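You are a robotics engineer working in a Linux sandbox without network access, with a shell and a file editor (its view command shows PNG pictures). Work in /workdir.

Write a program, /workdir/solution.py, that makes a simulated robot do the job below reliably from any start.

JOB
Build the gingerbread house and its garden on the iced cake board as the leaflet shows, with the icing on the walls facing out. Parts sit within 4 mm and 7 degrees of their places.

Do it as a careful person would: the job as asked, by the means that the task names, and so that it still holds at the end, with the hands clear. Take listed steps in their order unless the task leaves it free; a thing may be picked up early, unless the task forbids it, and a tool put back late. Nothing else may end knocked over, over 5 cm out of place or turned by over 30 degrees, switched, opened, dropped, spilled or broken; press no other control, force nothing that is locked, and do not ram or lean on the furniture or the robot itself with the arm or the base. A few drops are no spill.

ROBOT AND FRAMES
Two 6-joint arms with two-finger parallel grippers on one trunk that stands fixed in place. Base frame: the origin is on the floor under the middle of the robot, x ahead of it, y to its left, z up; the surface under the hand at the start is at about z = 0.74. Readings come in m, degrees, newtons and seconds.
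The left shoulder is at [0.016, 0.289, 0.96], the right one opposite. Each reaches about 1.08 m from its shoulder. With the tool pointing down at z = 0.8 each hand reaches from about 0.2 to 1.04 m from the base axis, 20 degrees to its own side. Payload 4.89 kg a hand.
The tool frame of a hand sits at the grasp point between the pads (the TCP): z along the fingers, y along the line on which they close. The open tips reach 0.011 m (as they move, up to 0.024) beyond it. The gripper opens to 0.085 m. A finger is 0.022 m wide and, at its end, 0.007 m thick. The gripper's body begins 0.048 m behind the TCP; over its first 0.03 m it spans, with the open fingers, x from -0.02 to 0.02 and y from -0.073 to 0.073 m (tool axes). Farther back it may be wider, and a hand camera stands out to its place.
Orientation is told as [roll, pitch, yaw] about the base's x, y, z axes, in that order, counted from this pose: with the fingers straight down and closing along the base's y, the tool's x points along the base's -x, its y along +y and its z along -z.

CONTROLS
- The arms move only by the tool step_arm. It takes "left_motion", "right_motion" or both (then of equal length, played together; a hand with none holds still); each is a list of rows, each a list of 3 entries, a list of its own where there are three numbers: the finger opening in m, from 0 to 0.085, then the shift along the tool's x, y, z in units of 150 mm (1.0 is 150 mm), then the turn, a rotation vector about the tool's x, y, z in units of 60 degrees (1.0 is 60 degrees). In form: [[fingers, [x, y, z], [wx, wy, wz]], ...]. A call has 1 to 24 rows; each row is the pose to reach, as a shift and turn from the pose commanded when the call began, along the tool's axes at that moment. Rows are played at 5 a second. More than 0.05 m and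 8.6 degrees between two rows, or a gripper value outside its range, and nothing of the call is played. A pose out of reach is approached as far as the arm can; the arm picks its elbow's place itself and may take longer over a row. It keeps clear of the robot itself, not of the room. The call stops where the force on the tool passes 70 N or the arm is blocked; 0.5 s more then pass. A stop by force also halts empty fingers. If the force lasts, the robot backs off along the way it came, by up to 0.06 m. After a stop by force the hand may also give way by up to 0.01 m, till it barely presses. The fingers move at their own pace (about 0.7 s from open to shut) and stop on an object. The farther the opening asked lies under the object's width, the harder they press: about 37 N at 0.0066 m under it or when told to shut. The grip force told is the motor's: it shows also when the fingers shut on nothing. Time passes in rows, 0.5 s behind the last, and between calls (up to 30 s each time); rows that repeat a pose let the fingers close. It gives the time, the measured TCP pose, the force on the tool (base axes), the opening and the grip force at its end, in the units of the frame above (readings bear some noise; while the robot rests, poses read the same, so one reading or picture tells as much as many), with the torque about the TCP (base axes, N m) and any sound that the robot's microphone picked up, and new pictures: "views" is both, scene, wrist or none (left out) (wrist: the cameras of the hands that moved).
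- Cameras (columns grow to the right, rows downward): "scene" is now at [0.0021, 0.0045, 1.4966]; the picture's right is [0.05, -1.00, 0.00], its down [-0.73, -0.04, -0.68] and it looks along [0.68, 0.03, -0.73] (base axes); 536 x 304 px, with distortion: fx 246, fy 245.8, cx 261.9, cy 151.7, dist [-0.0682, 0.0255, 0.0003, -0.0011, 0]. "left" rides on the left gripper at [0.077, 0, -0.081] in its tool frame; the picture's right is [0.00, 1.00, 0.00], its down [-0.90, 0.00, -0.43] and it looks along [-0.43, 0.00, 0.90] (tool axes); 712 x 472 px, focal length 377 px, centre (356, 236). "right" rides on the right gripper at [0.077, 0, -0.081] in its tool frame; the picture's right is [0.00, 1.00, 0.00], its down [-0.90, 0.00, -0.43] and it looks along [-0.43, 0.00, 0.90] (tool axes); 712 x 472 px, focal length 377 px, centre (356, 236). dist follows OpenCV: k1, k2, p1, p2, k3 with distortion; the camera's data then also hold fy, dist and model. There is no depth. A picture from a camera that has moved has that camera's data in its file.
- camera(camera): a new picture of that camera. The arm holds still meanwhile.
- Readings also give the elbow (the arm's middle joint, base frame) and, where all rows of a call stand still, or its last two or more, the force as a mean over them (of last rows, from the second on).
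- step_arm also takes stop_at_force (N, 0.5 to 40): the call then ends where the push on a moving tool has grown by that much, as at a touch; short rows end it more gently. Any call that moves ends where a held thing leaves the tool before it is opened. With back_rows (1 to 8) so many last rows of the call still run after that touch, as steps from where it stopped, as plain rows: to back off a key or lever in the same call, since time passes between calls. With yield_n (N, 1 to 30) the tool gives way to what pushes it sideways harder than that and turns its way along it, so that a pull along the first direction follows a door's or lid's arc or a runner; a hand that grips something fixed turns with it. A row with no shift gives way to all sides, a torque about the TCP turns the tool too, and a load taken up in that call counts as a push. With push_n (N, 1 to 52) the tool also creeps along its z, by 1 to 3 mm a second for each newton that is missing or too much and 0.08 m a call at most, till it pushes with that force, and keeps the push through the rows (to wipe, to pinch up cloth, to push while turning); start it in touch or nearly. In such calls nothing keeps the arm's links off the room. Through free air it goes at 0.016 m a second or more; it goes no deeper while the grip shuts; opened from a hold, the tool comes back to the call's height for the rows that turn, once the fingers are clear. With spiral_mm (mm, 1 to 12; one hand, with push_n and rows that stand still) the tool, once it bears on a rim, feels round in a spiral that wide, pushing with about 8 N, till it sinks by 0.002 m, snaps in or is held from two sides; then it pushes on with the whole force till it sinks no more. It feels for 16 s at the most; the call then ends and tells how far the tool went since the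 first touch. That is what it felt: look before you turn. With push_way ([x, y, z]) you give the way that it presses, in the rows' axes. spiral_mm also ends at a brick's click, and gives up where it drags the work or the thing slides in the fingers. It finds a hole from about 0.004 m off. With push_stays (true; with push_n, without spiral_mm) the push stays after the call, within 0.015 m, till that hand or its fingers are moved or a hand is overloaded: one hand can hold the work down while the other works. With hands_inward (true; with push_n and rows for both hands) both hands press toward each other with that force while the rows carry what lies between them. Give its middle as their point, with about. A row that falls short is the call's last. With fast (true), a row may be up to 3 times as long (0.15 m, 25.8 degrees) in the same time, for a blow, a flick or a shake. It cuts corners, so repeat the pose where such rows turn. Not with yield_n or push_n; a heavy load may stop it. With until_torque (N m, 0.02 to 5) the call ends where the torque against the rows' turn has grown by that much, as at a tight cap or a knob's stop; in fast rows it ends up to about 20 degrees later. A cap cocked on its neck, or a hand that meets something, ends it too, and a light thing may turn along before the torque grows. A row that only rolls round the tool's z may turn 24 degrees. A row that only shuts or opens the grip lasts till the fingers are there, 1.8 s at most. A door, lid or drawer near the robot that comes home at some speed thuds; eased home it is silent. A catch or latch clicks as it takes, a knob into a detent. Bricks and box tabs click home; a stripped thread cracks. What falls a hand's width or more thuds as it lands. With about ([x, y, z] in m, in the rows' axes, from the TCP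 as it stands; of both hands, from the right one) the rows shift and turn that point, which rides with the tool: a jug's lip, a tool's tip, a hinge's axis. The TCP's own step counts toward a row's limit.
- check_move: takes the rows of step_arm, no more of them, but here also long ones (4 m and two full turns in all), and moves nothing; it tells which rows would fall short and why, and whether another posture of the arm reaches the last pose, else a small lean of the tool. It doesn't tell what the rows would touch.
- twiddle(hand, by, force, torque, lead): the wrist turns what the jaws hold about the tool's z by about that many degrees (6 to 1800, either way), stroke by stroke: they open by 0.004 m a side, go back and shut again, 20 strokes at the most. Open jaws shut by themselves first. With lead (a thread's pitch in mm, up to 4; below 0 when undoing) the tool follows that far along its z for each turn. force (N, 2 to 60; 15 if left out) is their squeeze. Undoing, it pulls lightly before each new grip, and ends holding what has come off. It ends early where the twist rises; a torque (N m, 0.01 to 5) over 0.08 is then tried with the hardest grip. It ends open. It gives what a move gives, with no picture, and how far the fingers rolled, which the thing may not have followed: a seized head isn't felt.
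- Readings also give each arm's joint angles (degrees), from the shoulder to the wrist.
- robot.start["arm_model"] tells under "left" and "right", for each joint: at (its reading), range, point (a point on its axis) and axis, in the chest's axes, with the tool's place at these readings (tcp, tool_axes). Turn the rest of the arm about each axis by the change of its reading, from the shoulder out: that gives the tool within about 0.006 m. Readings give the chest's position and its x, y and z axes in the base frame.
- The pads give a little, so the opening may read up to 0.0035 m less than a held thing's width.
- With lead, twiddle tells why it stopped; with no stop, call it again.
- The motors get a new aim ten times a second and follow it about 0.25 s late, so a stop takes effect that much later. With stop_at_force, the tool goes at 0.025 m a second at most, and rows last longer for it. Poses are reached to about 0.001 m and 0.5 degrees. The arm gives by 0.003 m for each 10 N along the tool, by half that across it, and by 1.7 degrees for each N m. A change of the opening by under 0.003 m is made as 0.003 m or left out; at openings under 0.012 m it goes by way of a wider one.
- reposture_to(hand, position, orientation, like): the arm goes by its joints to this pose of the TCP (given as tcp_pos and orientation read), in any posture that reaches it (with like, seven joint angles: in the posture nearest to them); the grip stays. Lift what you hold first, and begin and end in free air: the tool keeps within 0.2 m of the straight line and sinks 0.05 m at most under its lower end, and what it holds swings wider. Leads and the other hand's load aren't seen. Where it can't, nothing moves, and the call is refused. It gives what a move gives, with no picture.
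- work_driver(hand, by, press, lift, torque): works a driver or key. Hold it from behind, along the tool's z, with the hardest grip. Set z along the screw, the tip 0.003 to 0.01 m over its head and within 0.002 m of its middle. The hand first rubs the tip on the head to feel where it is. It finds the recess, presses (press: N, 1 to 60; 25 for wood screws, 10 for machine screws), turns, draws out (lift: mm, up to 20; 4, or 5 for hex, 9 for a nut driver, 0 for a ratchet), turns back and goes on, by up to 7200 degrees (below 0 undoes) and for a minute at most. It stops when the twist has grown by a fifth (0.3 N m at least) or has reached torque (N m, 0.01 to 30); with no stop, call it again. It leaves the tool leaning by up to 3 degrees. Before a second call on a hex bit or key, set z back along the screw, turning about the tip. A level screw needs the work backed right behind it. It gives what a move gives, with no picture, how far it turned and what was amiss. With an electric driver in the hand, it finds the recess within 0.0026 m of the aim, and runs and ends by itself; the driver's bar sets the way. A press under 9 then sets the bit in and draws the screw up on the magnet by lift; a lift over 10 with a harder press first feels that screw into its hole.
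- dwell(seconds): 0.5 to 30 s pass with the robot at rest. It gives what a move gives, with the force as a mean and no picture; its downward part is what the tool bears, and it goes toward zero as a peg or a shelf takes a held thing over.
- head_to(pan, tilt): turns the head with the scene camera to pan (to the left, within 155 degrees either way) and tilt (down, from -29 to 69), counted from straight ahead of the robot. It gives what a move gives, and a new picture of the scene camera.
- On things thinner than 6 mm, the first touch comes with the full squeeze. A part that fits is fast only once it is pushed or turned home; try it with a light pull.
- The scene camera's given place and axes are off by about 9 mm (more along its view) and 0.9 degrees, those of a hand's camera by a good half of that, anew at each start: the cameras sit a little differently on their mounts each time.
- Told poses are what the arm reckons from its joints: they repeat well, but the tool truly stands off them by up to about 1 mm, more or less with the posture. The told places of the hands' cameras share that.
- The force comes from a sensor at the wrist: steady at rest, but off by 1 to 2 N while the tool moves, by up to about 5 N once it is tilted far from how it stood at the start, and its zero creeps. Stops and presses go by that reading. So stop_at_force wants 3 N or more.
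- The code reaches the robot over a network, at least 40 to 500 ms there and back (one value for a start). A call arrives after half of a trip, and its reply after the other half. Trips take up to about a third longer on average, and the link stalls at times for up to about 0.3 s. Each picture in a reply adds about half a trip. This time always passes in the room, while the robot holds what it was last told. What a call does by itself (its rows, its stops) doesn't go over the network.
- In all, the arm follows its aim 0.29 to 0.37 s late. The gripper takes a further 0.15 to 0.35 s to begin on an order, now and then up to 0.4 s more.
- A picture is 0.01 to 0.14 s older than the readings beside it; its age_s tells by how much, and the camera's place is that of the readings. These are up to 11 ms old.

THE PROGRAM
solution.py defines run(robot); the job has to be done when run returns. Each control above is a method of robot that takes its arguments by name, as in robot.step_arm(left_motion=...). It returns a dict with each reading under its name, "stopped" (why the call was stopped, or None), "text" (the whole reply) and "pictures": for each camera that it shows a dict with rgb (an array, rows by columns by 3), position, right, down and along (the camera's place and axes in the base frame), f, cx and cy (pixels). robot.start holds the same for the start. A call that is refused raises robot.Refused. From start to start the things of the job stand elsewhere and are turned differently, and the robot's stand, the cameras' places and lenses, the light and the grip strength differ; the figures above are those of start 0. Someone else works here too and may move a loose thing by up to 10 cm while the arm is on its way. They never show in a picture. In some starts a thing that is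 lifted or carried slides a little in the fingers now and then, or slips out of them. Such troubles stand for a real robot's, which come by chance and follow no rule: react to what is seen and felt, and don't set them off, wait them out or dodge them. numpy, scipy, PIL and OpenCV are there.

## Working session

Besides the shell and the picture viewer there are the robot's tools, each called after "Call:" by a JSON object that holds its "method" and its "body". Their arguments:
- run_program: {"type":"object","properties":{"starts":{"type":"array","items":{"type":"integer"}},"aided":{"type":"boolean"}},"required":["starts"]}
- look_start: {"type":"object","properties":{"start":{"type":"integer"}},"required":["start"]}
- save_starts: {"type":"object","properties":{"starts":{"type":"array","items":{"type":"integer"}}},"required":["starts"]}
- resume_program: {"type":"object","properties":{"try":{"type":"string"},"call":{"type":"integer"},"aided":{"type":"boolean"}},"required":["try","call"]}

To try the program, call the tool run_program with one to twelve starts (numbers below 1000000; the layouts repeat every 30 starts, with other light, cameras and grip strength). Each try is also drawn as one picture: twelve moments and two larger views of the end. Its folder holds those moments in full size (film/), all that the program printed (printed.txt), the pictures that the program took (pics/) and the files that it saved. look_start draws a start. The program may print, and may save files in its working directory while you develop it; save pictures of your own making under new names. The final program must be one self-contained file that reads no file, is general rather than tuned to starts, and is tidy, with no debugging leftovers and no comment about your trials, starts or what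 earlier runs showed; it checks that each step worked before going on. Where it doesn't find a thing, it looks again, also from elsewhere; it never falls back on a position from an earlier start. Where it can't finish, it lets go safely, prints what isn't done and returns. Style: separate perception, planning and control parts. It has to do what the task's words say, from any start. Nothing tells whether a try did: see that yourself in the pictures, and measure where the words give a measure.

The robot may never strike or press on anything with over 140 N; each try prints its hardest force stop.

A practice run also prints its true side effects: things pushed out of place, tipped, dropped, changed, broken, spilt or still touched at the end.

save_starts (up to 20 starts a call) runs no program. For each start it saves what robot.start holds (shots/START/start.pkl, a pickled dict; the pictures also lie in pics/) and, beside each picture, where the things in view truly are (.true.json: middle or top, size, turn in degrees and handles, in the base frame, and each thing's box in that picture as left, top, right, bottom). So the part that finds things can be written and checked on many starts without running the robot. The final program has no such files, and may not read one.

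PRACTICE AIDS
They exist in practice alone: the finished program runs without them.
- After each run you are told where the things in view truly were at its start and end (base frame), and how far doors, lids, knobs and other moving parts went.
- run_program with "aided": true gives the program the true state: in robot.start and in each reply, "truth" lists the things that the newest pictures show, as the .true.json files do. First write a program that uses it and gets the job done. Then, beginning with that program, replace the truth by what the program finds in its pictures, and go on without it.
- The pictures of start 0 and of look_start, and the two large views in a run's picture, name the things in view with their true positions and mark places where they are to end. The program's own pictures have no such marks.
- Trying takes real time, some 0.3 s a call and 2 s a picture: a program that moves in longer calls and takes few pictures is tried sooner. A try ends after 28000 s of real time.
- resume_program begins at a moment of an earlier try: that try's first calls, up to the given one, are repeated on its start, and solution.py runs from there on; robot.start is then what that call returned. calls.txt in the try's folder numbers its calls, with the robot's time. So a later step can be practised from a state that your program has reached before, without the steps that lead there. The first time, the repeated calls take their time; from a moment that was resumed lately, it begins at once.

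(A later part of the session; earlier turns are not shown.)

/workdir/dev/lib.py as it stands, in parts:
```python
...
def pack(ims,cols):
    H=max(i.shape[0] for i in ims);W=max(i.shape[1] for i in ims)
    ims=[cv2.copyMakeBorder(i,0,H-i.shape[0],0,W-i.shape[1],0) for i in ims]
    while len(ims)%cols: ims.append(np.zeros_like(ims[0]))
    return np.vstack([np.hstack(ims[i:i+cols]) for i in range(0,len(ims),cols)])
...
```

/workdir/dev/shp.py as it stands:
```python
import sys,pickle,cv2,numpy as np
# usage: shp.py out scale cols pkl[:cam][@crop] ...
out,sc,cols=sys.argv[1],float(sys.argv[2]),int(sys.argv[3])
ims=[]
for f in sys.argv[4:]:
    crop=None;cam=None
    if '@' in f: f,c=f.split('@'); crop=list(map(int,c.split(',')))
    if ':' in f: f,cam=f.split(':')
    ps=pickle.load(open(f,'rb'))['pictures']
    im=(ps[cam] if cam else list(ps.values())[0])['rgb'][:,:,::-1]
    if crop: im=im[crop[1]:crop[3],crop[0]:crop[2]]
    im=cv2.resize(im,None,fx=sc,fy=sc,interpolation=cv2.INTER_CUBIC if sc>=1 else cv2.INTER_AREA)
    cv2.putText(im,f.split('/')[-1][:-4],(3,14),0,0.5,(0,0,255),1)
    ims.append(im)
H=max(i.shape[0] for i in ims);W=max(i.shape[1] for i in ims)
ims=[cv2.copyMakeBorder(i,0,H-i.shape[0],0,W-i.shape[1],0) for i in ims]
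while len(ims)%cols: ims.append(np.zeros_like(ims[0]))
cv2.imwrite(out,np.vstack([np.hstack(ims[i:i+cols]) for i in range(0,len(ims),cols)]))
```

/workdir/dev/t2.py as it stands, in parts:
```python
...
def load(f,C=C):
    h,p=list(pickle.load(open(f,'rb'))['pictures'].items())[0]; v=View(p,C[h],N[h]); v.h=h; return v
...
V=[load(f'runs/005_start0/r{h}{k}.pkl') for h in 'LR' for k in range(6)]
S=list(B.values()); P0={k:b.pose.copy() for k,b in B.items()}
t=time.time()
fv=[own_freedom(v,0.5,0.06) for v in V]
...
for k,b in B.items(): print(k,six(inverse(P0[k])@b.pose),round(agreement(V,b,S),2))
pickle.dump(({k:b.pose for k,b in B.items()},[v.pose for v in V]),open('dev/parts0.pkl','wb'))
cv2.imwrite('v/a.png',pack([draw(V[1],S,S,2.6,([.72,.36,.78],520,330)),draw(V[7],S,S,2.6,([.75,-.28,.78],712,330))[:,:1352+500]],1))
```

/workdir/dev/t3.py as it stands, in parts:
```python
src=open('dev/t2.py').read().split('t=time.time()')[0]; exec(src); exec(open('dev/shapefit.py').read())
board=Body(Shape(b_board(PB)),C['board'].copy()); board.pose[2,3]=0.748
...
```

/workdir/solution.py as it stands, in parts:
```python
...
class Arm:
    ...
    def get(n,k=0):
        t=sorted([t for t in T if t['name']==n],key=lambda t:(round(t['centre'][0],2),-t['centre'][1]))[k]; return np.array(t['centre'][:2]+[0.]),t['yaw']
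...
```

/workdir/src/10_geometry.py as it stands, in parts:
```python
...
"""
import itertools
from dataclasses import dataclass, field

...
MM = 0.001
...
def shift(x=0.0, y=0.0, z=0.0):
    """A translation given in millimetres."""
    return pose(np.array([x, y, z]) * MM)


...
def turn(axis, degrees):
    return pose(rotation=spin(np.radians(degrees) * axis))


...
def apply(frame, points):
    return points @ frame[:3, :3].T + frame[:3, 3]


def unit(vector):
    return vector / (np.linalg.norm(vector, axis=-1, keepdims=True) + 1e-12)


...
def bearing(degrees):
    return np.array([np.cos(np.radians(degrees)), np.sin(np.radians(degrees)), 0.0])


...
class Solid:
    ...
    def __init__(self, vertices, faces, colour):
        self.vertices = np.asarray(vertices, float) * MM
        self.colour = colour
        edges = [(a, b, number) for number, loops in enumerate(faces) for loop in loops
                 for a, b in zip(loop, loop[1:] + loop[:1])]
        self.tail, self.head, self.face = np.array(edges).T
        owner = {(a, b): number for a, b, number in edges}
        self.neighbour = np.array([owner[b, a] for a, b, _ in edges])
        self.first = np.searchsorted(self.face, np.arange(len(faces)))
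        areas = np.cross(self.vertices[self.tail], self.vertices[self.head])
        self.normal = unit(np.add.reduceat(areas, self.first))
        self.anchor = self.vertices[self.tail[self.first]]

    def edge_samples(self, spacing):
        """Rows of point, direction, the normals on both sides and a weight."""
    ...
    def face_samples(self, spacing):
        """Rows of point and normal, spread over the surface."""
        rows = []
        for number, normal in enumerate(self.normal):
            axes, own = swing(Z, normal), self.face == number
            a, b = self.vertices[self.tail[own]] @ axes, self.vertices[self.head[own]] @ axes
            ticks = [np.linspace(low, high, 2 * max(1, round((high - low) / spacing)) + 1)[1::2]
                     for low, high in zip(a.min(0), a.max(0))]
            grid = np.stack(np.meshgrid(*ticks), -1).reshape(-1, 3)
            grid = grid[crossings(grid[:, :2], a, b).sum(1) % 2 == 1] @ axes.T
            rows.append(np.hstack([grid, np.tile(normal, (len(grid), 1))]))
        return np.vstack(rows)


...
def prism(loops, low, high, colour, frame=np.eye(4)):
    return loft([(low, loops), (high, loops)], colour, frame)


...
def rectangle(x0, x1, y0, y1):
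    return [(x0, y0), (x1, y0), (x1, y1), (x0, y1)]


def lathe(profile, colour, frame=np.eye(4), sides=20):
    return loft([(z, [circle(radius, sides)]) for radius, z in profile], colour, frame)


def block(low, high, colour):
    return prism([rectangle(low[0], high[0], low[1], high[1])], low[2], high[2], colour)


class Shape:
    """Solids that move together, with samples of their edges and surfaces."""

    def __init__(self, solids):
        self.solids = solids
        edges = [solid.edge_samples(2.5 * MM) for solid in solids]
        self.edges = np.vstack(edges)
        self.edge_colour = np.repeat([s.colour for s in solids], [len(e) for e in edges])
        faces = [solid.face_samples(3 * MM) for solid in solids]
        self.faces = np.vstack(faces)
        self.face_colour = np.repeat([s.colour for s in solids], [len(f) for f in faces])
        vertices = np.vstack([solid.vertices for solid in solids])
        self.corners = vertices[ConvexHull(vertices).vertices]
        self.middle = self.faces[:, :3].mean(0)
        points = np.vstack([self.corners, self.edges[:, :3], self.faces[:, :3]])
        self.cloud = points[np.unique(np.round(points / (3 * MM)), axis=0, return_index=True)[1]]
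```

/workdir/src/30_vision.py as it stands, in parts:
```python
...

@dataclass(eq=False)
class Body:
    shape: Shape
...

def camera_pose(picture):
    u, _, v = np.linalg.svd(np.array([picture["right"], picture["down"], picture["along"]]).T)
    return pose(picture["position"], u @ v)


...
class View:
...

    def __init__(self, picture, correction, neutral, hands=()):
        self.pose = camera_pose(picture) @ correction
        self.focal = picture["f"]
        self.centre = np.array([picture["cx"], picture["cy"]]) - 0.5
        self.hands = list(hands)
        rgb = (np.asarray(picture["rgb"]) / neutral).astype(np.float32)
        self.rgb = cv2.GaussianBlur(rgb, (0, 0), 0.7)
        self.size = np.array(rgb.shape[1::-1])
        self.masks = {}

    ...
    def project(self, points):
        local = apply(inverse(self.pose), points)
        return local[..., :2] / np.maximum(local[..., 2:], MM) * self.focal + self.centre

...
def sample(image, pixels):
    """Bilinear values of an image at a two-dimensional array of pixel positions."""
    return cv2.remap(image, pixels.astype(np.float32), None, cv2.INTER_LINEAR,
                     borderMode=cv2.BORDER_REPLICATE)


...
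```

View /workdir/v/m.png

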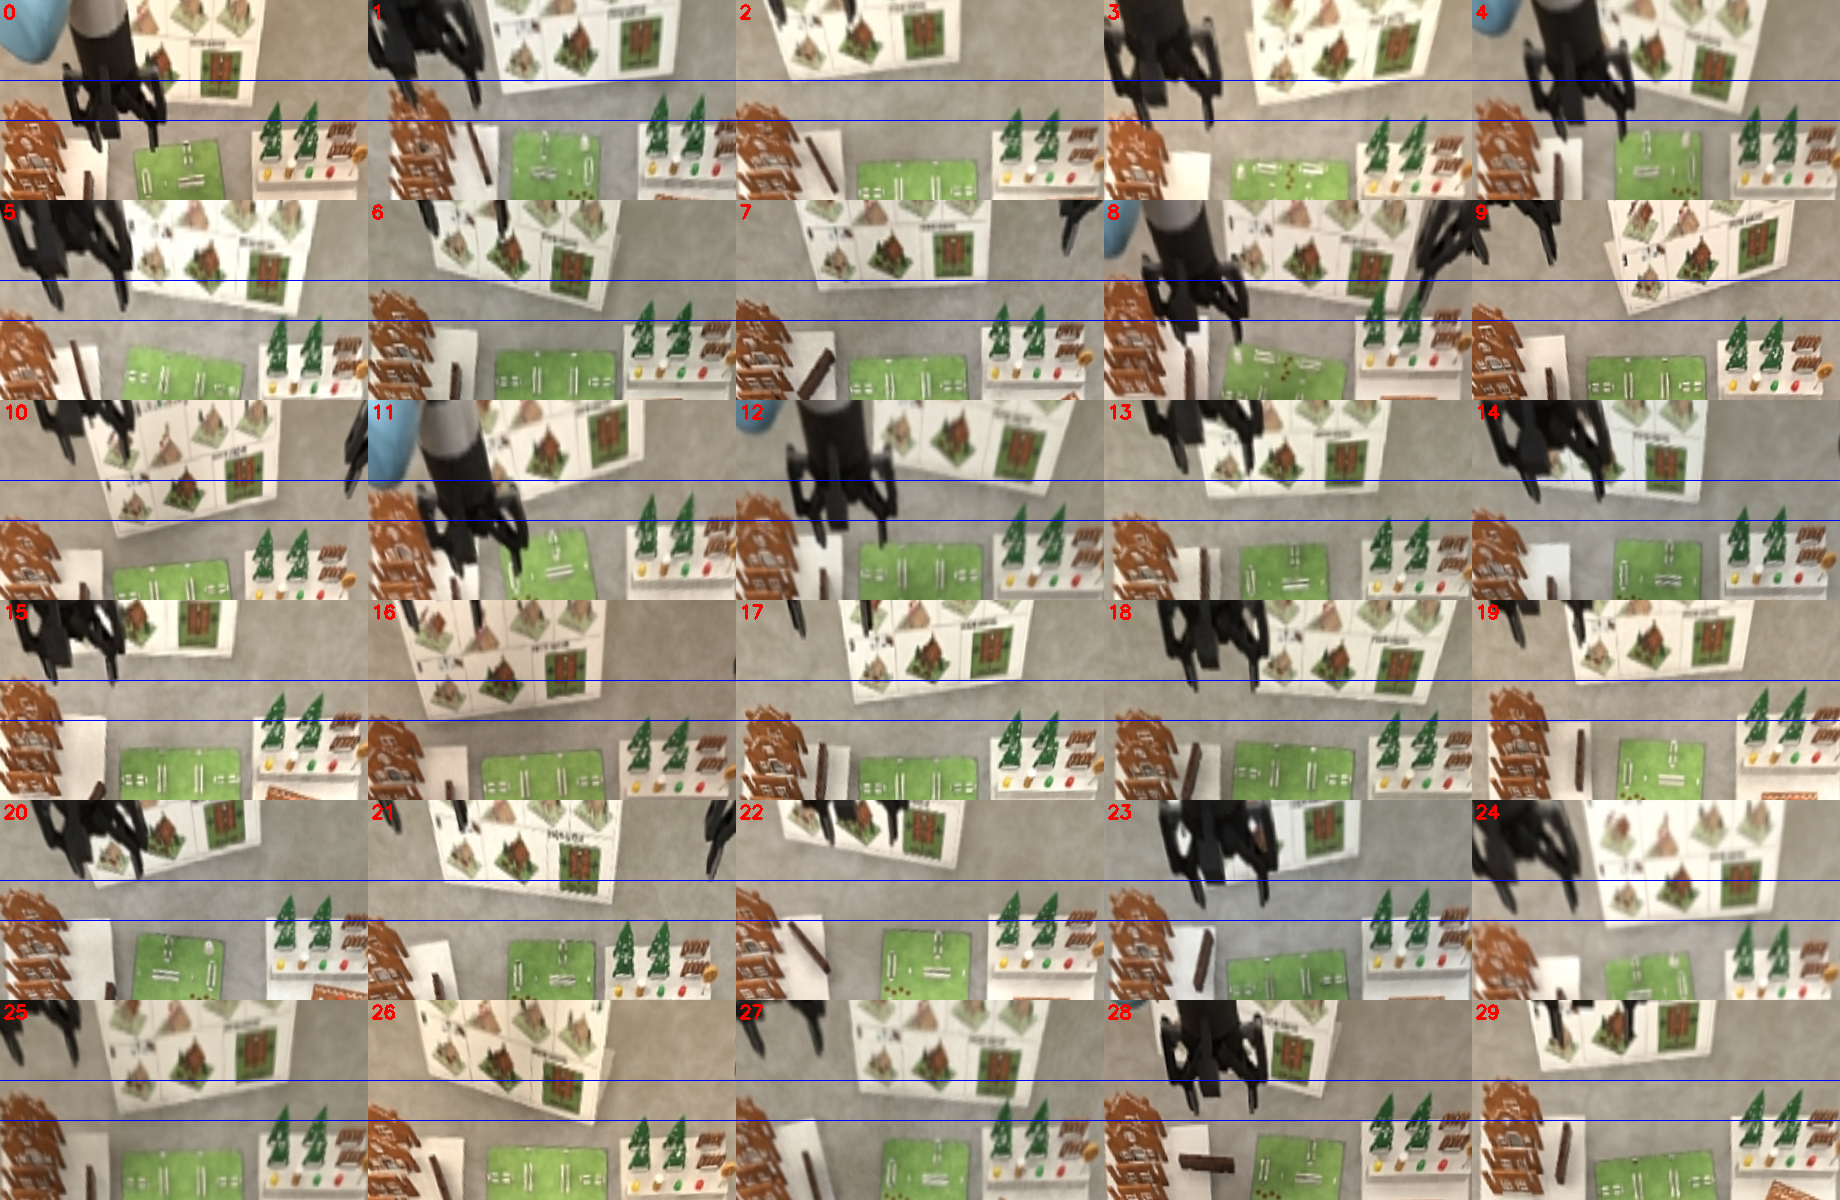

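View /workdir/v/a.png

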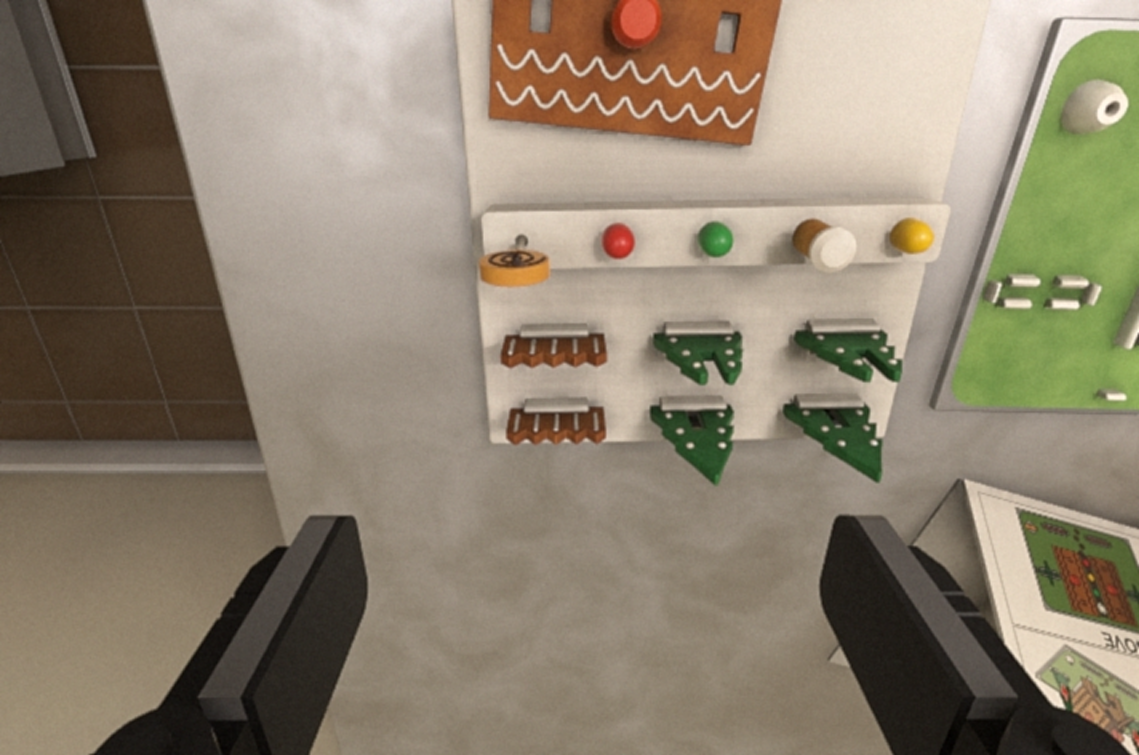

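```bash
cd /workdir; df -h . | tail -1; du -sh runs/*; ls runs/005_start0/pics | head -12; ls runs/005_start0/pics | wc -l; head -c 1200 runs/006_start0/calls.txt; python - <<'E'
import pickle,cv2,numpy as np,glob,json
o=pickle.load(open('runs/005_start0/bL0.pkl','rb')); p=o['pictures']['left']
for f in sorted(glob.glob('runs/005_start0/pics/*left.png'))[:3]: print(f,np.abs(cv2.imread(f)[:,:,::-1].astype(int)-p['rgb']).max())
print(o['text'][:1500]); print({k:v for k,v in p.items() if k!='rgb'})
for n in range(0,30,3):
    st=pickle.load(open(f'shots/{n}/start.pkl','rb')); print(n,st['chest position'],st['chest axes'][0],[(round(st['pictures'][h]['f'],1),st['pictures'][h]['cx'],st['pictures'][h].get('dist')) for h in('left','right')],st['head pan, tilt'])
E
grep -h STOP runs/*/printed.txt | sort | uniq -c | head
```

```text
/dev/vda        252G  1.7G   80G   3% /
1.3M	runs/003_start1
16M	runs/004_start0
57M	runs/005_start0
48M	runs/006_start0
27M	runs/007_start0
5.1M	runs/008_start0
6.6M	runs/009_start1
6.9M	runs/009_start2
6.9M	runs/009_start3
6.8M	runs/009_start4
000_left.json
000_left.png
000_right.json
000_right.png
000_scene.json
000_scene.png
002_left.json
002_left.png
003_left.json
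003_left.png
005_left.json
005_left.png
78
1 1.7 s step_arm
2 2.8 s step_arm
3 3.9 s step_arm
4 5.0 s step_arm
5 6.1 s step_arm
6 7.2 s step_arm
7 8.7 s step_arm
8 10.3 s step_arm
9 11.8 s step_arm
10 13.3 s step_arm
11 15.2 s step_arm
12 17.1 s step_arm
13 18.2 s step_arm
14 19.3 s step_arm
15 20.5 s step_arm
16 21.6 s step_arm
17 22.7 s step_arm
18 23.8 s step_arm
19 27.5 s step_arm
20 30.6 s step_arm
21 32.1 s step_arm
22 34.6 s step_arm
23 36.9 s step_arm
24 39.7 s step_arm
25 41.4 s step_arm
26 44.5 s step_arm
27 47.0 s step_arm
28 47.4 s camera
29 48.8 s step_arm
30 51.9 s step_arm
31 53.6 s step_arm
32 57.0 s step_arm
33 59.3 s step_arm
34 61.0 s step_arm
35 62.5 s step_arm
36 64.0 s step_arm
37 66.5 s step_arm
38 68.6 s step_arm
39 71.3 s step_arm
40 72.9 s step_arm
41 76.0 s step_arm
42 78.0 s step_arm
43 78.4 s camera
44 79.8 s step_arm
45 82.9 s step_arm
46 84.4 s step_arm
47 87.8 s step_arm
48 90.1 s step_arm
49 91.8 s step_arm
50 93.1 s step_arm
51 94.6 s step_arm
52 97.1 s step_arm
53 99.4 s step_arm
54 102.1 s step_arm
55 103.6 s step_arm
56 106.8 s step_arm
57 108.5 s step_arm
58 108.8 s camera
59 110.2 s step_arm
60 113.4 s step_arm
61 114.9 s step_arm
62 118.5 s step_arm
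63 120.6 s step_arm
64 122.3 s stepruns/005_start0/pics/000_left.png 240
runs/005_start0/pics/002_left.png 0
runs/005_start0/pics/003_left.png 213
time_s: 4.5
left_tcp_pos: [0.6802, 0.0269, 0.9462]
left_orientation: [0.0, 10.1, 0.0]
left_force: [-0.3, 0.0, 0.3]
left_mean force: [0.02, 0.0, 0.75]
left_moment: [-0.01, -0.03, 0.0]
left_opening: 0.0852
left_gripper_force: 0.1
left_joint angles: [20.7, 40.6, 0.0, 61.4, 92.5, 86.5, 20.4]
left_elbow: [0.3169, 0.3157, 1.2829]
right_tcp_pos: [0.4995, -0.5001, 1.0499]
right_orientation: [0.0, 0.2, 0.2]
right_force: [-0.1, 0.6, -0.7]
right_mean force: [-0.21, 0.66, -0.51]
right_moment: [-0.08, 0.0, 0.0]
right_opening: 0.0852
right_gripper_force: 0.1
right_joint angles: [-27.7, -7.4, 0.0, 110.5, 103.0, 90.1, -27.9]
right_elbow: [0.015, -0.3879, 1.3809]
left joints allow a turn about the tool's z of: [190.0, -150.0]
chest position: [-0.0001, -0.0001, 0.9601]
chest axes: [[1.0, 0.0, 0.0], [0.0, 1.0, 0.0], [0.0, 0.0, 1.0]]
head pan, tilt: [2.9, 47.2]
{'position': array([0.6191, 0.0264, 1.0411]), 'right': array([2.0e-04, 1.0e+00, 1.6e-03]), 'down': array([ 9.639e-01, -6.000e-04,  2.664e-01]), 'along': array([ 0.2664,  0.0015, -0.9639]), 'f': 376.8, 'cx': 356.0, 'cy': 236.0, 'age_s': 0.046}
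0 [-0.0001, -0.0001, 0.9601] [1.0, 0.0004, 0.0] [(376.8, 356.0, None), (376.8, 356.0, None)] [2.9, 47.2]
3 [0.0001, -0.0002, 0.96] [1.0, 0.0004, 0.0] [(376.8, 356.0, None), (376.8, 356.0, None)] [-7.3, 48.2]
6 [0.0001, 0.0, 0.9601] [1.0, 0.0, 0.0] [(376.8, 356.0, None), (376.8, 356.0, None)] [0.6, 53.0]
9 [-0.0001, 0.0001, 0.9599] [1.0, 0.0, 0.0] [(376.8, 356.0, None), (376.8, 356.0, None)] [5.5, 51.0]
12 [-0.0002, -0.0, 0.96] [1.0, 0.0, 0.0] [(376.8, 356.0, None), (376.8, 356.0, None)] [2.7, 47.8]
15 [0.0001, 0.0, 0.9601] [1.0, 0.0004, 0.0] [(376.8, 356.0, None), (376.8, 356.0, None)] [3.6, 51.2]
18 [0.0002, -0.0001, 0.9599] [1.0, 0.0, 0.0] [(376.8, 356.0, None), (376.8, 356.0, None)] [2.7, 50.7]
21 [-0.0001, 0.0002, 0.96] [1.0, 0.0, 0.0] [(376.8, 356.0, None), (376.8, 356.0, None)] [10.6, 48.1]
24 [-0.0, 0.0001, 0.9598] [1.0, 0.0, 0.0] [(376.8, 356.0, None), (376.8, 356.0, None)] [4.2, 48.6]
27 [0.0, 0.0, 0.9598] [1.0, 0.0004, 0.0] [(376.8, 356.0, None), (376.8, 356.0, None)] [8.3, 46.4]
      5 STOP stopped in row 12 (left hand): the force on the tool changed by as much as was asked; the commanded pose now lies on the row's line, as far along as the tool got
      3 STOP stopped in row 12 (right hand): the force on the tool changed by as much as was asked; the commanded pose now lies on the row's line, as far along as the tool got
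      1 STOP stopped in row 3 (right hand): the held thing left the tool; the commanded pose is now the measured one
      1 STOP stopped in row 7 (right hand): the force on the tool changed by as much as was asked; the commanded pose now lies on the row's line, as far along as the tool got
```

```bash
cd /workdir; cat > dev/t4.py <<'E'
exec(open('dev/t2.py').read().split('t=time.time()')[0])
PP,VP=pickle.load(open('dev/parts0.pkl','rb'))
for v,p in zip(V,VP): v.pose=p
def face(v,k,side):
    xs=np.arange(-66,66,.25); zs=np.arange(102,-4,-.25); g=np.stack([np.meshgrid(xs,zs)[0],np.full((len(zs),len(xs)),side*3.9),np.meshgrid(xs,zs)[1]],-1)*MM
    im=np.clip(sample(v.rgb,v.project(apply(PP[k],g)))[:,:,::-1]*200,0,255).astype(np.uint8).copy()
    for z in range(0,101,20): cv2.line(im,(0,(102-z)*4),(600,(102-z)*4),(255,255,0),1); cv2.putText(im,str(z),(0,(102-z)*4+12),0,.4,(0,0,255))
    for x in range(-60,61,20): cv2.line(im,((x+66)*4,0),((x+66)*4,600),(255,255,0),1)
    return im
cv2.imwrite('v/a.png',pack([face(V[1],'win',-1),face(V[3],'win',-1),face(V[2],'win',1),face(V[1],'door',-1),face(V[0],'w1',-1),face(V[2],'w1',1)],3))
E
python dev/t4.py; python dev/shp.py v/m.png 0.85 3 runs/006_start0/grip{0,1,2,3,4}.pkl runs/006_start0/window0.pkl
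```

```text
(no output)
```

View /workdir/v/a.png

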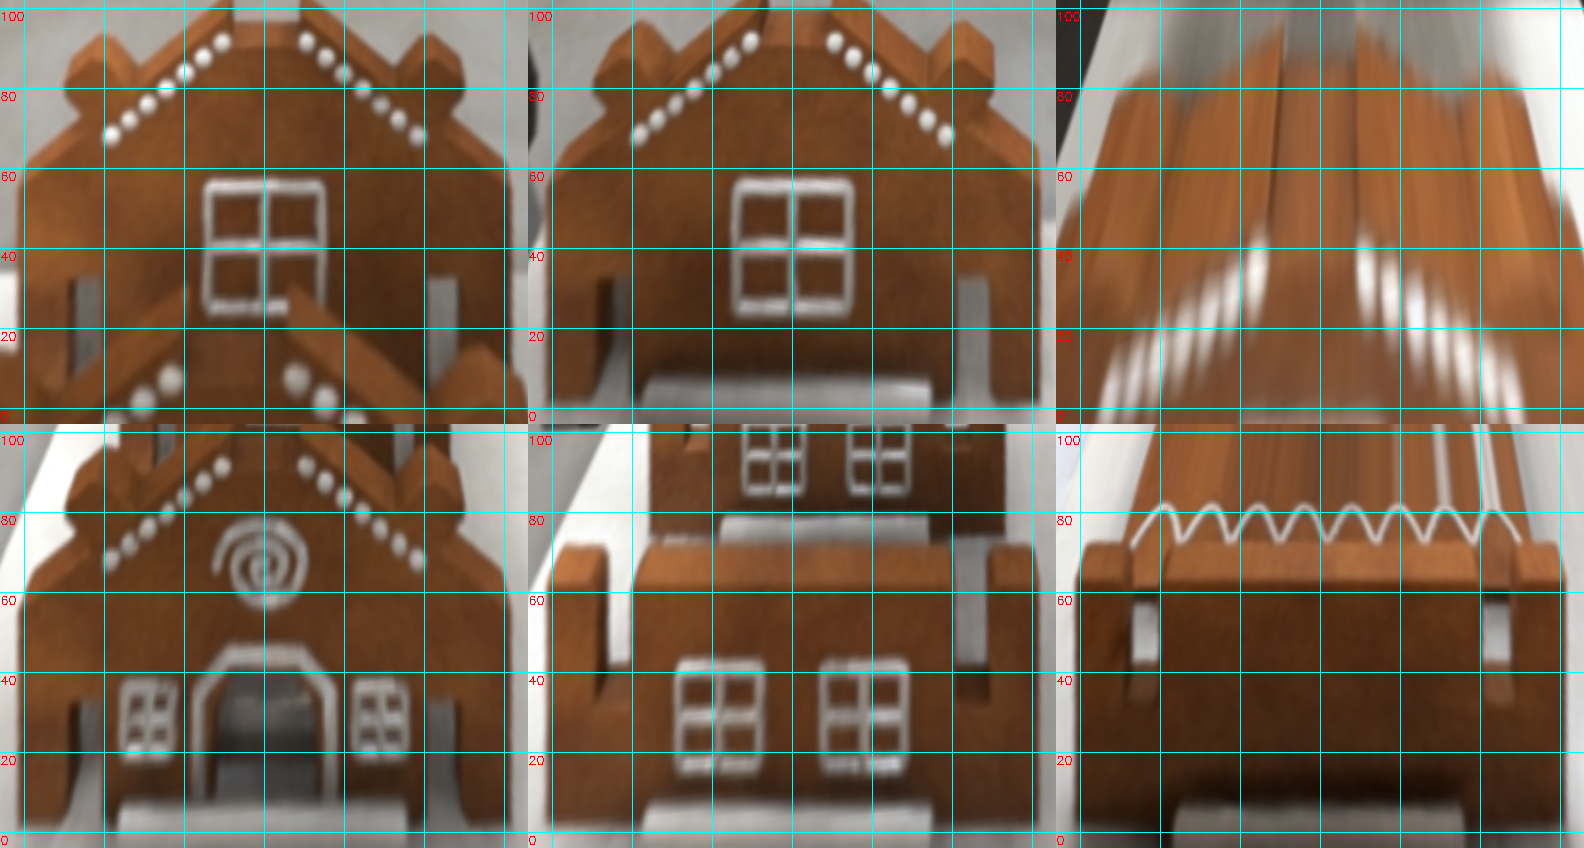

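View /workdir/v/m.png

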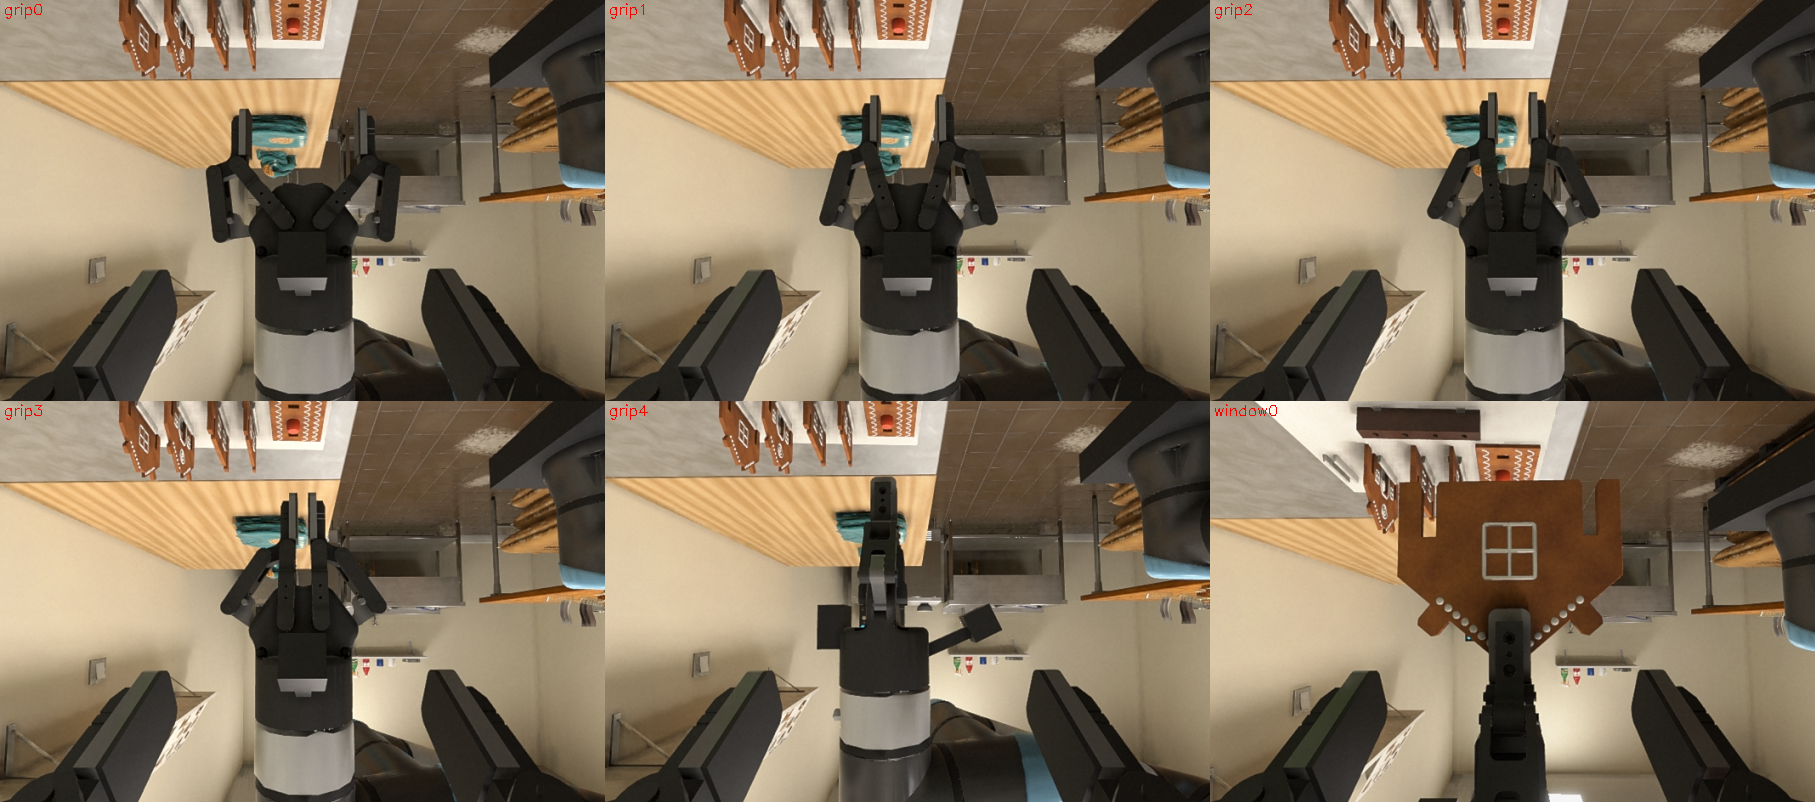

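```bash
cd /workdir; mkdir -p old; cp -r src old/src0; python - <<'E'
s=open('src/10_geometry.py').read()
a=s.index('class Shape:')
s=s[:a]+'''def thinned(points, spacing):
    """Indices of points that stand about so far apart."""
    return np.unique(np.round(points / spacing), axis=0, return_index=True)[1]


class Shape:
    """Solids that move together, with samples of their edges and surfaces."""

    def __init__(self, solids, bevel=0.25, spacing=3):
        self.solids = solids
        edges = [solid.edge_samples(0.8 * spacing * MM) for solid in solids]
        self.edges = np.vstack(edges)
        self.edges[:, :3] -= bevel * MM * unit(self.edges[:, 6:9] + self.edges[:, 9:12])
        self.edge_colour = np.repeat([s.colour for s in solids], [len(e) for e in edges])
        faces = [solid.face_samples(spacing * MM) for solid in solids]
        self.faces = np.vstack(faces)
        self.face_colour = np.repeat([s.colour for s in solids], [len(f) for f in faces])
        vertices = np.vstack([solid.vertices for solid in solids])
        self.corners = vertices[ConvexHull(vertices).vertices]
        self.middle = (vertices.min(0) + vertices.max(0)) / 2
        self.radius = np.linalg.norm(vertices - self.middle, axis=1).max()
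        points = np.vstack([self.corners, self.edges[:, :3], self.faces[:, :3]])
        self.cloud = points[thinned(points, spacing * MM)]


@dataclass(eq=False)
class Body:
    shape: Shape
    pose: np.ndarray

    def cloud(self):
        return apply(self.pose, self.shape.cloud)

    def corners(self):
        return apply(self.pose, self.shape.corners)

    def middle(self):
        return apply(self.pose, self.shape.middle)


'''
s=s.replace('''        """Rows of point and normal, spread over the surface."""''','''        """Rows of point, normal and area, spread over the surface."""''')
s=s.replace('''            rows.append(np.hstack([grid, np.tile(normal, (len(grid), 1))]))''','''            rest = [*normal, self.area[number] / max(1, len(grid))]
            rows.append(np.hstack([grid, np.tile(rest, (len(grid), 1))]))''')
s=s.replace('''        areas = np.cross(self.vertices[self.tail], self.vertices[self.head])
        self.normal = unit(np.add.reduceat(areas, self.first))
''','''        spans = np.cross(self.vertices[self.tail], self.vertices[self.head]) / 2
        areas = np.add.reduceat(spans, self.first)
        self.normal, self.area = unit(areas), np.linalg.norm(areas, axis=1)
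''')
s=s.replace("import itertools\n","import functools\nimport itertools\n")
open('src/10_geometry.py','w').write(s)
E
cat > src/20_kit.py <<'E'
# ======================================================================================
# The hand, the kit, and the places that the leaflet gives the parts
# ======================================================================================

(WHITE, LAWN, GINGER, CHOCOLATE, FIR, GREEN, RED, YELLOW, AMBER, STICK, BLACK) = range(11)

FULLY_OPEN = 85     # finger openings are counted in millimetres
HOUSE_Y = 28        # the middle of the house on the board; the garden gate is toward -y
HALF_SPAN = 45      # from there to each wall
ROOF_SLOPE = 40
ROOF_APEX = 106
RIDGE_SEAT = 86
RIDGE_TOP = RIDGE_SEAT + 26
BOARD_HEIGHT = 8    # this and the next two are heights over the table
TRAY_HEIGHT = 10
STAND_HEIGHT = 33
TABLE_Z = 0.74
UPRIGHT = turn(X, 90)


def tip_reach(opening):
    """How far the fingertips stand beyond the TCP."""
    return np.interp(opening, (25, 45, 65, 85), (24, 22, 18, 11))


@functools.lru_cache(maxsize=None)
def hand_boxes(opening):
    """The +y half of a hand as boxes in the tool frame: low corners and high corners."""
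    y, tip = opening / 2, tip_reach(opening)
    knuckle = np.interp(opening, (0, 25, 45, 85), (68, 73, 74, 74))
    boxes = np.array([
        ((-11, y, tip - 38), (11, y + 7.5, tip)),                       # pad
        ((-8, y + 1, tip - 44), (8, y + 13, tip - 5)),                  # finger
        ((-19.5, y, tip - 62), (19.5, y + 15, tip - 36)),               # inner link
        ((-14, y, tip - 58), (14, min(y + 39, 74), tip - 42)),          # outer link, in steps
        ((-14, y, tip - 72), (14, min(y + 50, 74), tip - 58)),
        ((-14, 0, -96), (14, knuckle, tip - 72)),
        ((-20, -1, -102), (20, 42, -48)),                               # palm
        ((-38, -1, -190), (38, 38, -100)),                              # coupling
        ((-58, -1, -124), (-36, 20, -83)),                              # connector
        ((36, -1, -130), (62, 12, -102)),                               # camera bracket
        ((58, -1, -122), (100, 22, -76))], float)                       # camera
    return boxes[:, 0], boxes[:, 1]


@functools.lru_cache(maxsize=None)
def hand_shape(opening, with_camera=True):
    boxes = list(zip(*hand_boxes(opening)))[:None if with_camera else -2]
    boxes += [((low[0], -high[1], low[2]), (high[0], -low[1], high[2])) for low, high in boxes]
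    return Shape([block(low, high, BLACK) for low, high in boxes], 0, 12)


def mirrored(half):
    return half + [(-x, z) for x, z in reversed(half) if x > 0]


def biscuit(half_outline, colour, thickness=7):
    """A standing biscuit: x along it, y through it, z up from its foot."""
    return Shape([prism([mirrored(half_outline)], -thickness / 2, thickness / 2, colour, UPRIGHT)])


def on_slope(along, out):
    """The point of a gable that lies so far down its slope from the apex, and so far out."""
    cosine, sine, _ = bearing(ROOF_SLOPE)
    return along * cosine + out * sine, ROOF_APEX - along * sine + out * cosine


def gable_shape(doorway):
    slot = [(39.4, 0), (40.9, 2.5), (40.9, 31.4), (49.1, 31.4), (49.1, 2.5), (50.6, 0)]
    tab = [on_slope(*p) for p in ((57, 0), (57, 10), (55, 13), (45, 13), (43, 10), (43, 0))]
    notch = [(9.6, 98), (8.6, 96), (8.6, 90.2)]
    return biscuit(doorway + slot + [(62, 0), (62, 54)] + tab + notch, GINGER)


def rail(x, y, angle, length, width, height):
    """A ridge of icing; at angle 0 it runs along y."""
    half = [(width / 2, 0), (width / 2, height - 2.5), (width / 2 - 1.6, height)]
    frame = shift(x, y) @ turn(Z, angle) @ UPRIGHT
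    return prism([mirrored(half)], -length / 2, length / 2, WHITE, frame)


def board_shape():
    """The cake board; z is counted from its lawn."""
    corners = [(125, 85), (-125, 85), (-125, -85), (125, -85)]
    lawn = [np.array(c) + 20 * bearing(90 * k + a)[:2]
            for k, c in enumerate(corners) for a in np.linspace(0, 90, 5)]
    solids = [prism([lawn], -0.2, 0, LAWN),
              lathe([(13, 0), (11, 9), (7, 16)], WHITE, shift(122, -70))]
    solids += [lathe([(6.6, 0), (6.5, 0.2)], CHOCOLATE, shift(4 * (-1) ** k, -40 - 17 * k), 14)
               for k in range(4)]
    for side, way in itertools.product((-1, 1), repeat=2):
        solids += [rail(side * HALF_SPAN + way * 6.7, HOUSE_Y, 0, 63.4, 5.2, 8.8),
                   rail(side * HALF_SPAN, HOUSE_Y + way * 65, 90, 11.2, 4, 9),
                   rail(side * 56, -82 + way * 6.7, 90, 51.3, 5.2, 6),
                   rail(side * 56 + way * 33, -82, 0, 11.2, 4.2, 6),
                   rail(side * 112 + way * 29, HOUSE_Y, 0, 11.2, 4.2, 7),
                   rail(side * 98, HOUSE_Y + way * 6.7, 90, 15.2, 5.2, 7),
                   rail(side * 126, HOUSE_Y + way * 6.7, 90, 15.2, 5.2, 7)]
    return Shape(solids, 0)


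@dataclass(eq=False)
class Grip:
    frame: np.ndarray   # the tool's pose in the part's frame
    width: float        # of the part between the pads
    squeeze: float      # how far under that width the fingers are told to shut
    cost: float


def top_grips(width, squeeze, floors, headings=(0, 180), spots=(0,)):
    """Grips from above, upright or leaning, whose fingertips come down to one of the floors."""
    grips = []
    for floor, heading, spot, lean in itertools.product(floors, headings, spots,
                                                        (0, 14, -14, 27, -27, 40, -40)):
        cosine, sine, _ = bearing(abs(lean))
        frame = (shift(spot, 0, floor + 10 * cosine + 11 * sine) @ turn(Z, heading)
                 @ turn(Y, 180 + lean) @ shift(z=10 - tip_reach(width)))
        cost = (lean / 18) ** 2 + abs(spot) / 10 + abs(floor - floors[0]) / 3
        grips.append(Grip(frame, width, squeeze, cost))
    return grips


@dataclass(eq=False)
class Kind:
    name: str
    shape: Shape
    grips: list
    turns: tuple                    # turns about z that leave it as it is
    entry: float                    # how far short of its seat it first meets something
    holder: Shape = None            # what holds it on its tray
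    height: float = TRAY_HEIGHT     # of its origin there
    icing: tuple = ()               # patches: side (y), range of |x|, range of z, whether iced

    @property
    def colour(self):
        return self.shape.solids[0].colour


def make_kinds():
    def rails(length):
        return Shape([rail(0, y, 90, length, 5.2, 8) for y in (-6.7, 6.7)], 0)

    def stand(top):
        return Shape([lathe([(14, top - 23), (14, top)], WHITE, sides=8)], 0)

    half, full = (0, 180), tuple(range(0, 360, 30))
    pin = lathe([(0.6, -10), (1.8, -7), (1.8, 0)], STICK, sides=10)
    dome = [(8.6, 0), (8.4, 10), (7.2, 14), (4.6, 17), (1.5, 18)]
    boughs = [(26, 0), (26, 9), (17.5, 26), (21.5, 26), (13, 44), (16.3, 44)]
    holes = [rectangle(x - 4.8, x + 4.8, -8.3, 8.3)[::-1] for x in (-HALF_SPAN, HALF_SPAN)]
    roof = Shape([prism([rectangle(-68, 68, -48.9, 36.1), *holes], 0, 6, GINGER),
                  lathe([(11.2, 6), (11.2, 17), (8, 22)], RED)])
    wall = biscuit([(62, 0), (62, 62), (50.8, 62), (49.2, 59.5), (49.2, 30.6), (40.8, 30.6),
                    (40.8, 59.5), (39.2, 62)], GINGER)
    ridge = biscuit([(40.6, 0), (40.6, 4.5), (49.4, 4.5), (49.4, 0), (66, 0), (66, 26)],
                    CHOCOLATE, 16)
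    tall = biscuit([(4.2, 30.5), (4.2, 2.5), (5.8, 0), *boughs, (0.5, 78)], FIR)
    low = biscuit([*boughs, (8.7, 60), (5.8, 60), (4.2, 57.5), (4.2, 29.5)], FIR)
    fence = biscuit([(30, 0), (30, 29), (24, 36), (18, 29), (12, 36), (6, 29), (0, 36)], GINGER)
    lollipop = Shape([lathe([(16, -4), (16, 4)], AMBER, shift(z=66) @ UPRIGHT, 28),
                      lathe([(0.8, 0), (2.1, 3), (2.1, 50)], STICK, sides=10)])
    chimney = Shape([lathe([(9, 0), (9, 30)], AMBER), pin,
                     lathe([(10.5, 30), (10.5, 33), (7.5, 36)], WHITE)])
    panes, middle, plain = ((22, 36), (19, 37)), ((0, 15), (25, 56)), ((18, 36), (15, 58))
    kinds = [
        Kind("roof panel", roof, top_grips(22, 2.4, (8,), full), (0,), 13),
        Kind("door gable", gable_shape([(7, 39), (13, 30), (13, 0)]), top_grips(7, 0.7, (70,)),
             (0,), 62, rails(72), icing=((-1, *panes, True), (1, (0, 15), (44, 58), False))),
        Kind("window gable", gable_shape([]), top_grips(7, 0.7, (70,)), half, 62, rails(72),
             icing=tuple((y, *p, p is middle) for y in (-1, 1) for p in (middle, plain))),
        Kind("side wall", wall, top_grips(7, 0.7, (43,)), (0,), 9, rails(72),
             icing=((-1, (7, 29), (16, 42), True), (1, *plain, False))),
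        Kind("ridge bar", ridge, top_grips(16, 2.4, (7,)), half, 12),
        Kind("tall tree half", tall, top_grips(7, 0.7, (62, 60, 58)), half, 60, rails(40)),
        Kind("low tree half", low, top_grips(7, 0.7, (36, 42)), half, 7, rails(40)),
        Kind("fence", fence, top_grips(7, 0.55, (17, 21), spots=(0, 12, -12)), half, 6, rails(40)),
        Kind("lollipop", lollipop, top_grips(8, 0.75, (57,)), half, 14, stand(20), 13),
        Kind("chimney", chimney, top_grips(21, 1.8, (20,), full), full, 10, stand(0), STAND_HEIGHT)]
    kinds += [Kind(name + " gumdrop", Shape([lathe(dome, colour), pin]),
                   top_grips(17, 2.2, (2.5,), full), full, 10, stand(0), STAND_HEIGHT)
              for name, colour in (("green", GREEN), ("yellow", YELLOW), ("red", RED))]
    return {kind.name: kind for kind in kinds}


@dataclass(eq=False)
class Place:
    kind: Kind
    pose: np.ndarray                            # on the board
    supports: list = field(default_factory=list)  # the places whose parts carry this one


def make_places(kinds):
    """The places in the order of the leaflet's steps."""
    def at(name, x, y, z=0, heading=0, supports=(), tilt=0):
        frame = shift(x, y, z) @ turn(Z, heading) @ turn(X, tilt)
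        return Place(kinds[name], frame, list(supports))

    sides, (roof_x, roof_z) = (-1, 1), on_slope(50, 0)
    walls = [at("side wall", s * HALF_SPAN, HOUSE_Y, 0, s * 90) for s in sides]
    gables = [at("window gable", 0, HOUSE_Y + HALF_SPAN, 0, 180, walls),
              at("door gable", 0, HOUSE_Y - HALF_SPAN, 0, 0, walls)]
    ridge = at("ridge bar", 0, HOUSE_Y, RIDGE_SEAT, 90, gables)
    roofs = [at("roof panel", s * roof_x, HOUSE_Y, roof_z, s * 90, gables, ROOF_SLOPE)
             for s in sides]
    sweets = [at(name, 0, HOUSE_Y + y, RIDGE_TOP, 0, [ridge]) for name, y in
              (("chimney", 48), ("green gumdrop", 16), ("yellow gumdrop", -16), ("red gumdrop", -48))]
    lows = [at("low tree half", s * 112, HOUSE_Y) for s in sides]
    talls = [at("tall tree half", s * 112, HOUSE_Y, 0, 90, [low]) for s, low in zip(sides, lows)]
    garden = [at("lollipop", 122, -70, 2)] + [at("fence", s * 56, -82) for s in sides]
    return [*walls, *gables, ridge, *roofs, *sweets, *lows, *talls, *garden]


E
python - <<'E'
s=open('/workdir/src/30_vision.py').read()
a=s.index('@dataclass(eq=False)\nclass Body'); b=s.index('def camera_pose')
s=s[:a]+s[b:]
s=s.replace('''    def __init__(self, picture, correction, neutral, hands=()):
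        self.pose = camera_pose(picture) @ correction
''','''    def __init__(self, picture, frame, neutral, hands=()):
        self.pose = frame
''')
s=s.replace('''        self.rgb = cv2.GaussianBlur(rgb, (0, 0), 0.7)
''','''        if picture.get("dist") is not None:
            lens = np.array([[self.focal, 0, self.centre[0]], [0, self.focal, self.centre[1]], Z])
            rgb = cv2.undistort(rgb, lens, np.array(picture["dist"], float))
        self.rgb = cv2.GaussianBlur(rgb, (0, 0), 0.7)
''')
open('/workdir/src/30_vision.py','w').write(s)
E
python - <<'E'
exec(open('/workdir/dev/lib.py').read())
t=time.time(); K=make_kinds(); b=board_shape(); print(time.time()-t); t=time.time(); h=hand_shape(25); print(time.time()-t,len(h.cloud))
for k in K.values(): print(k.name,len(k.shape.cloud),len(k.shape.edges),len(k.grips))
E
```

```text
0.2554144859313965
0.022853851318359375 717
roof panel 2762 680 84
door gable 2236 650 14
window gable 2408 574 14
side wall 1856 462 14
ridge bar 1203 366 14
tall tree half 564 310 42
low tree half 530 288 28
fence 395 217 84
lollipop 315 380 14
chimney 303 470 84
green gumdrop 157 350 84
yellow gumdrop 157 350 84
red gumdrop 157 350 84
```

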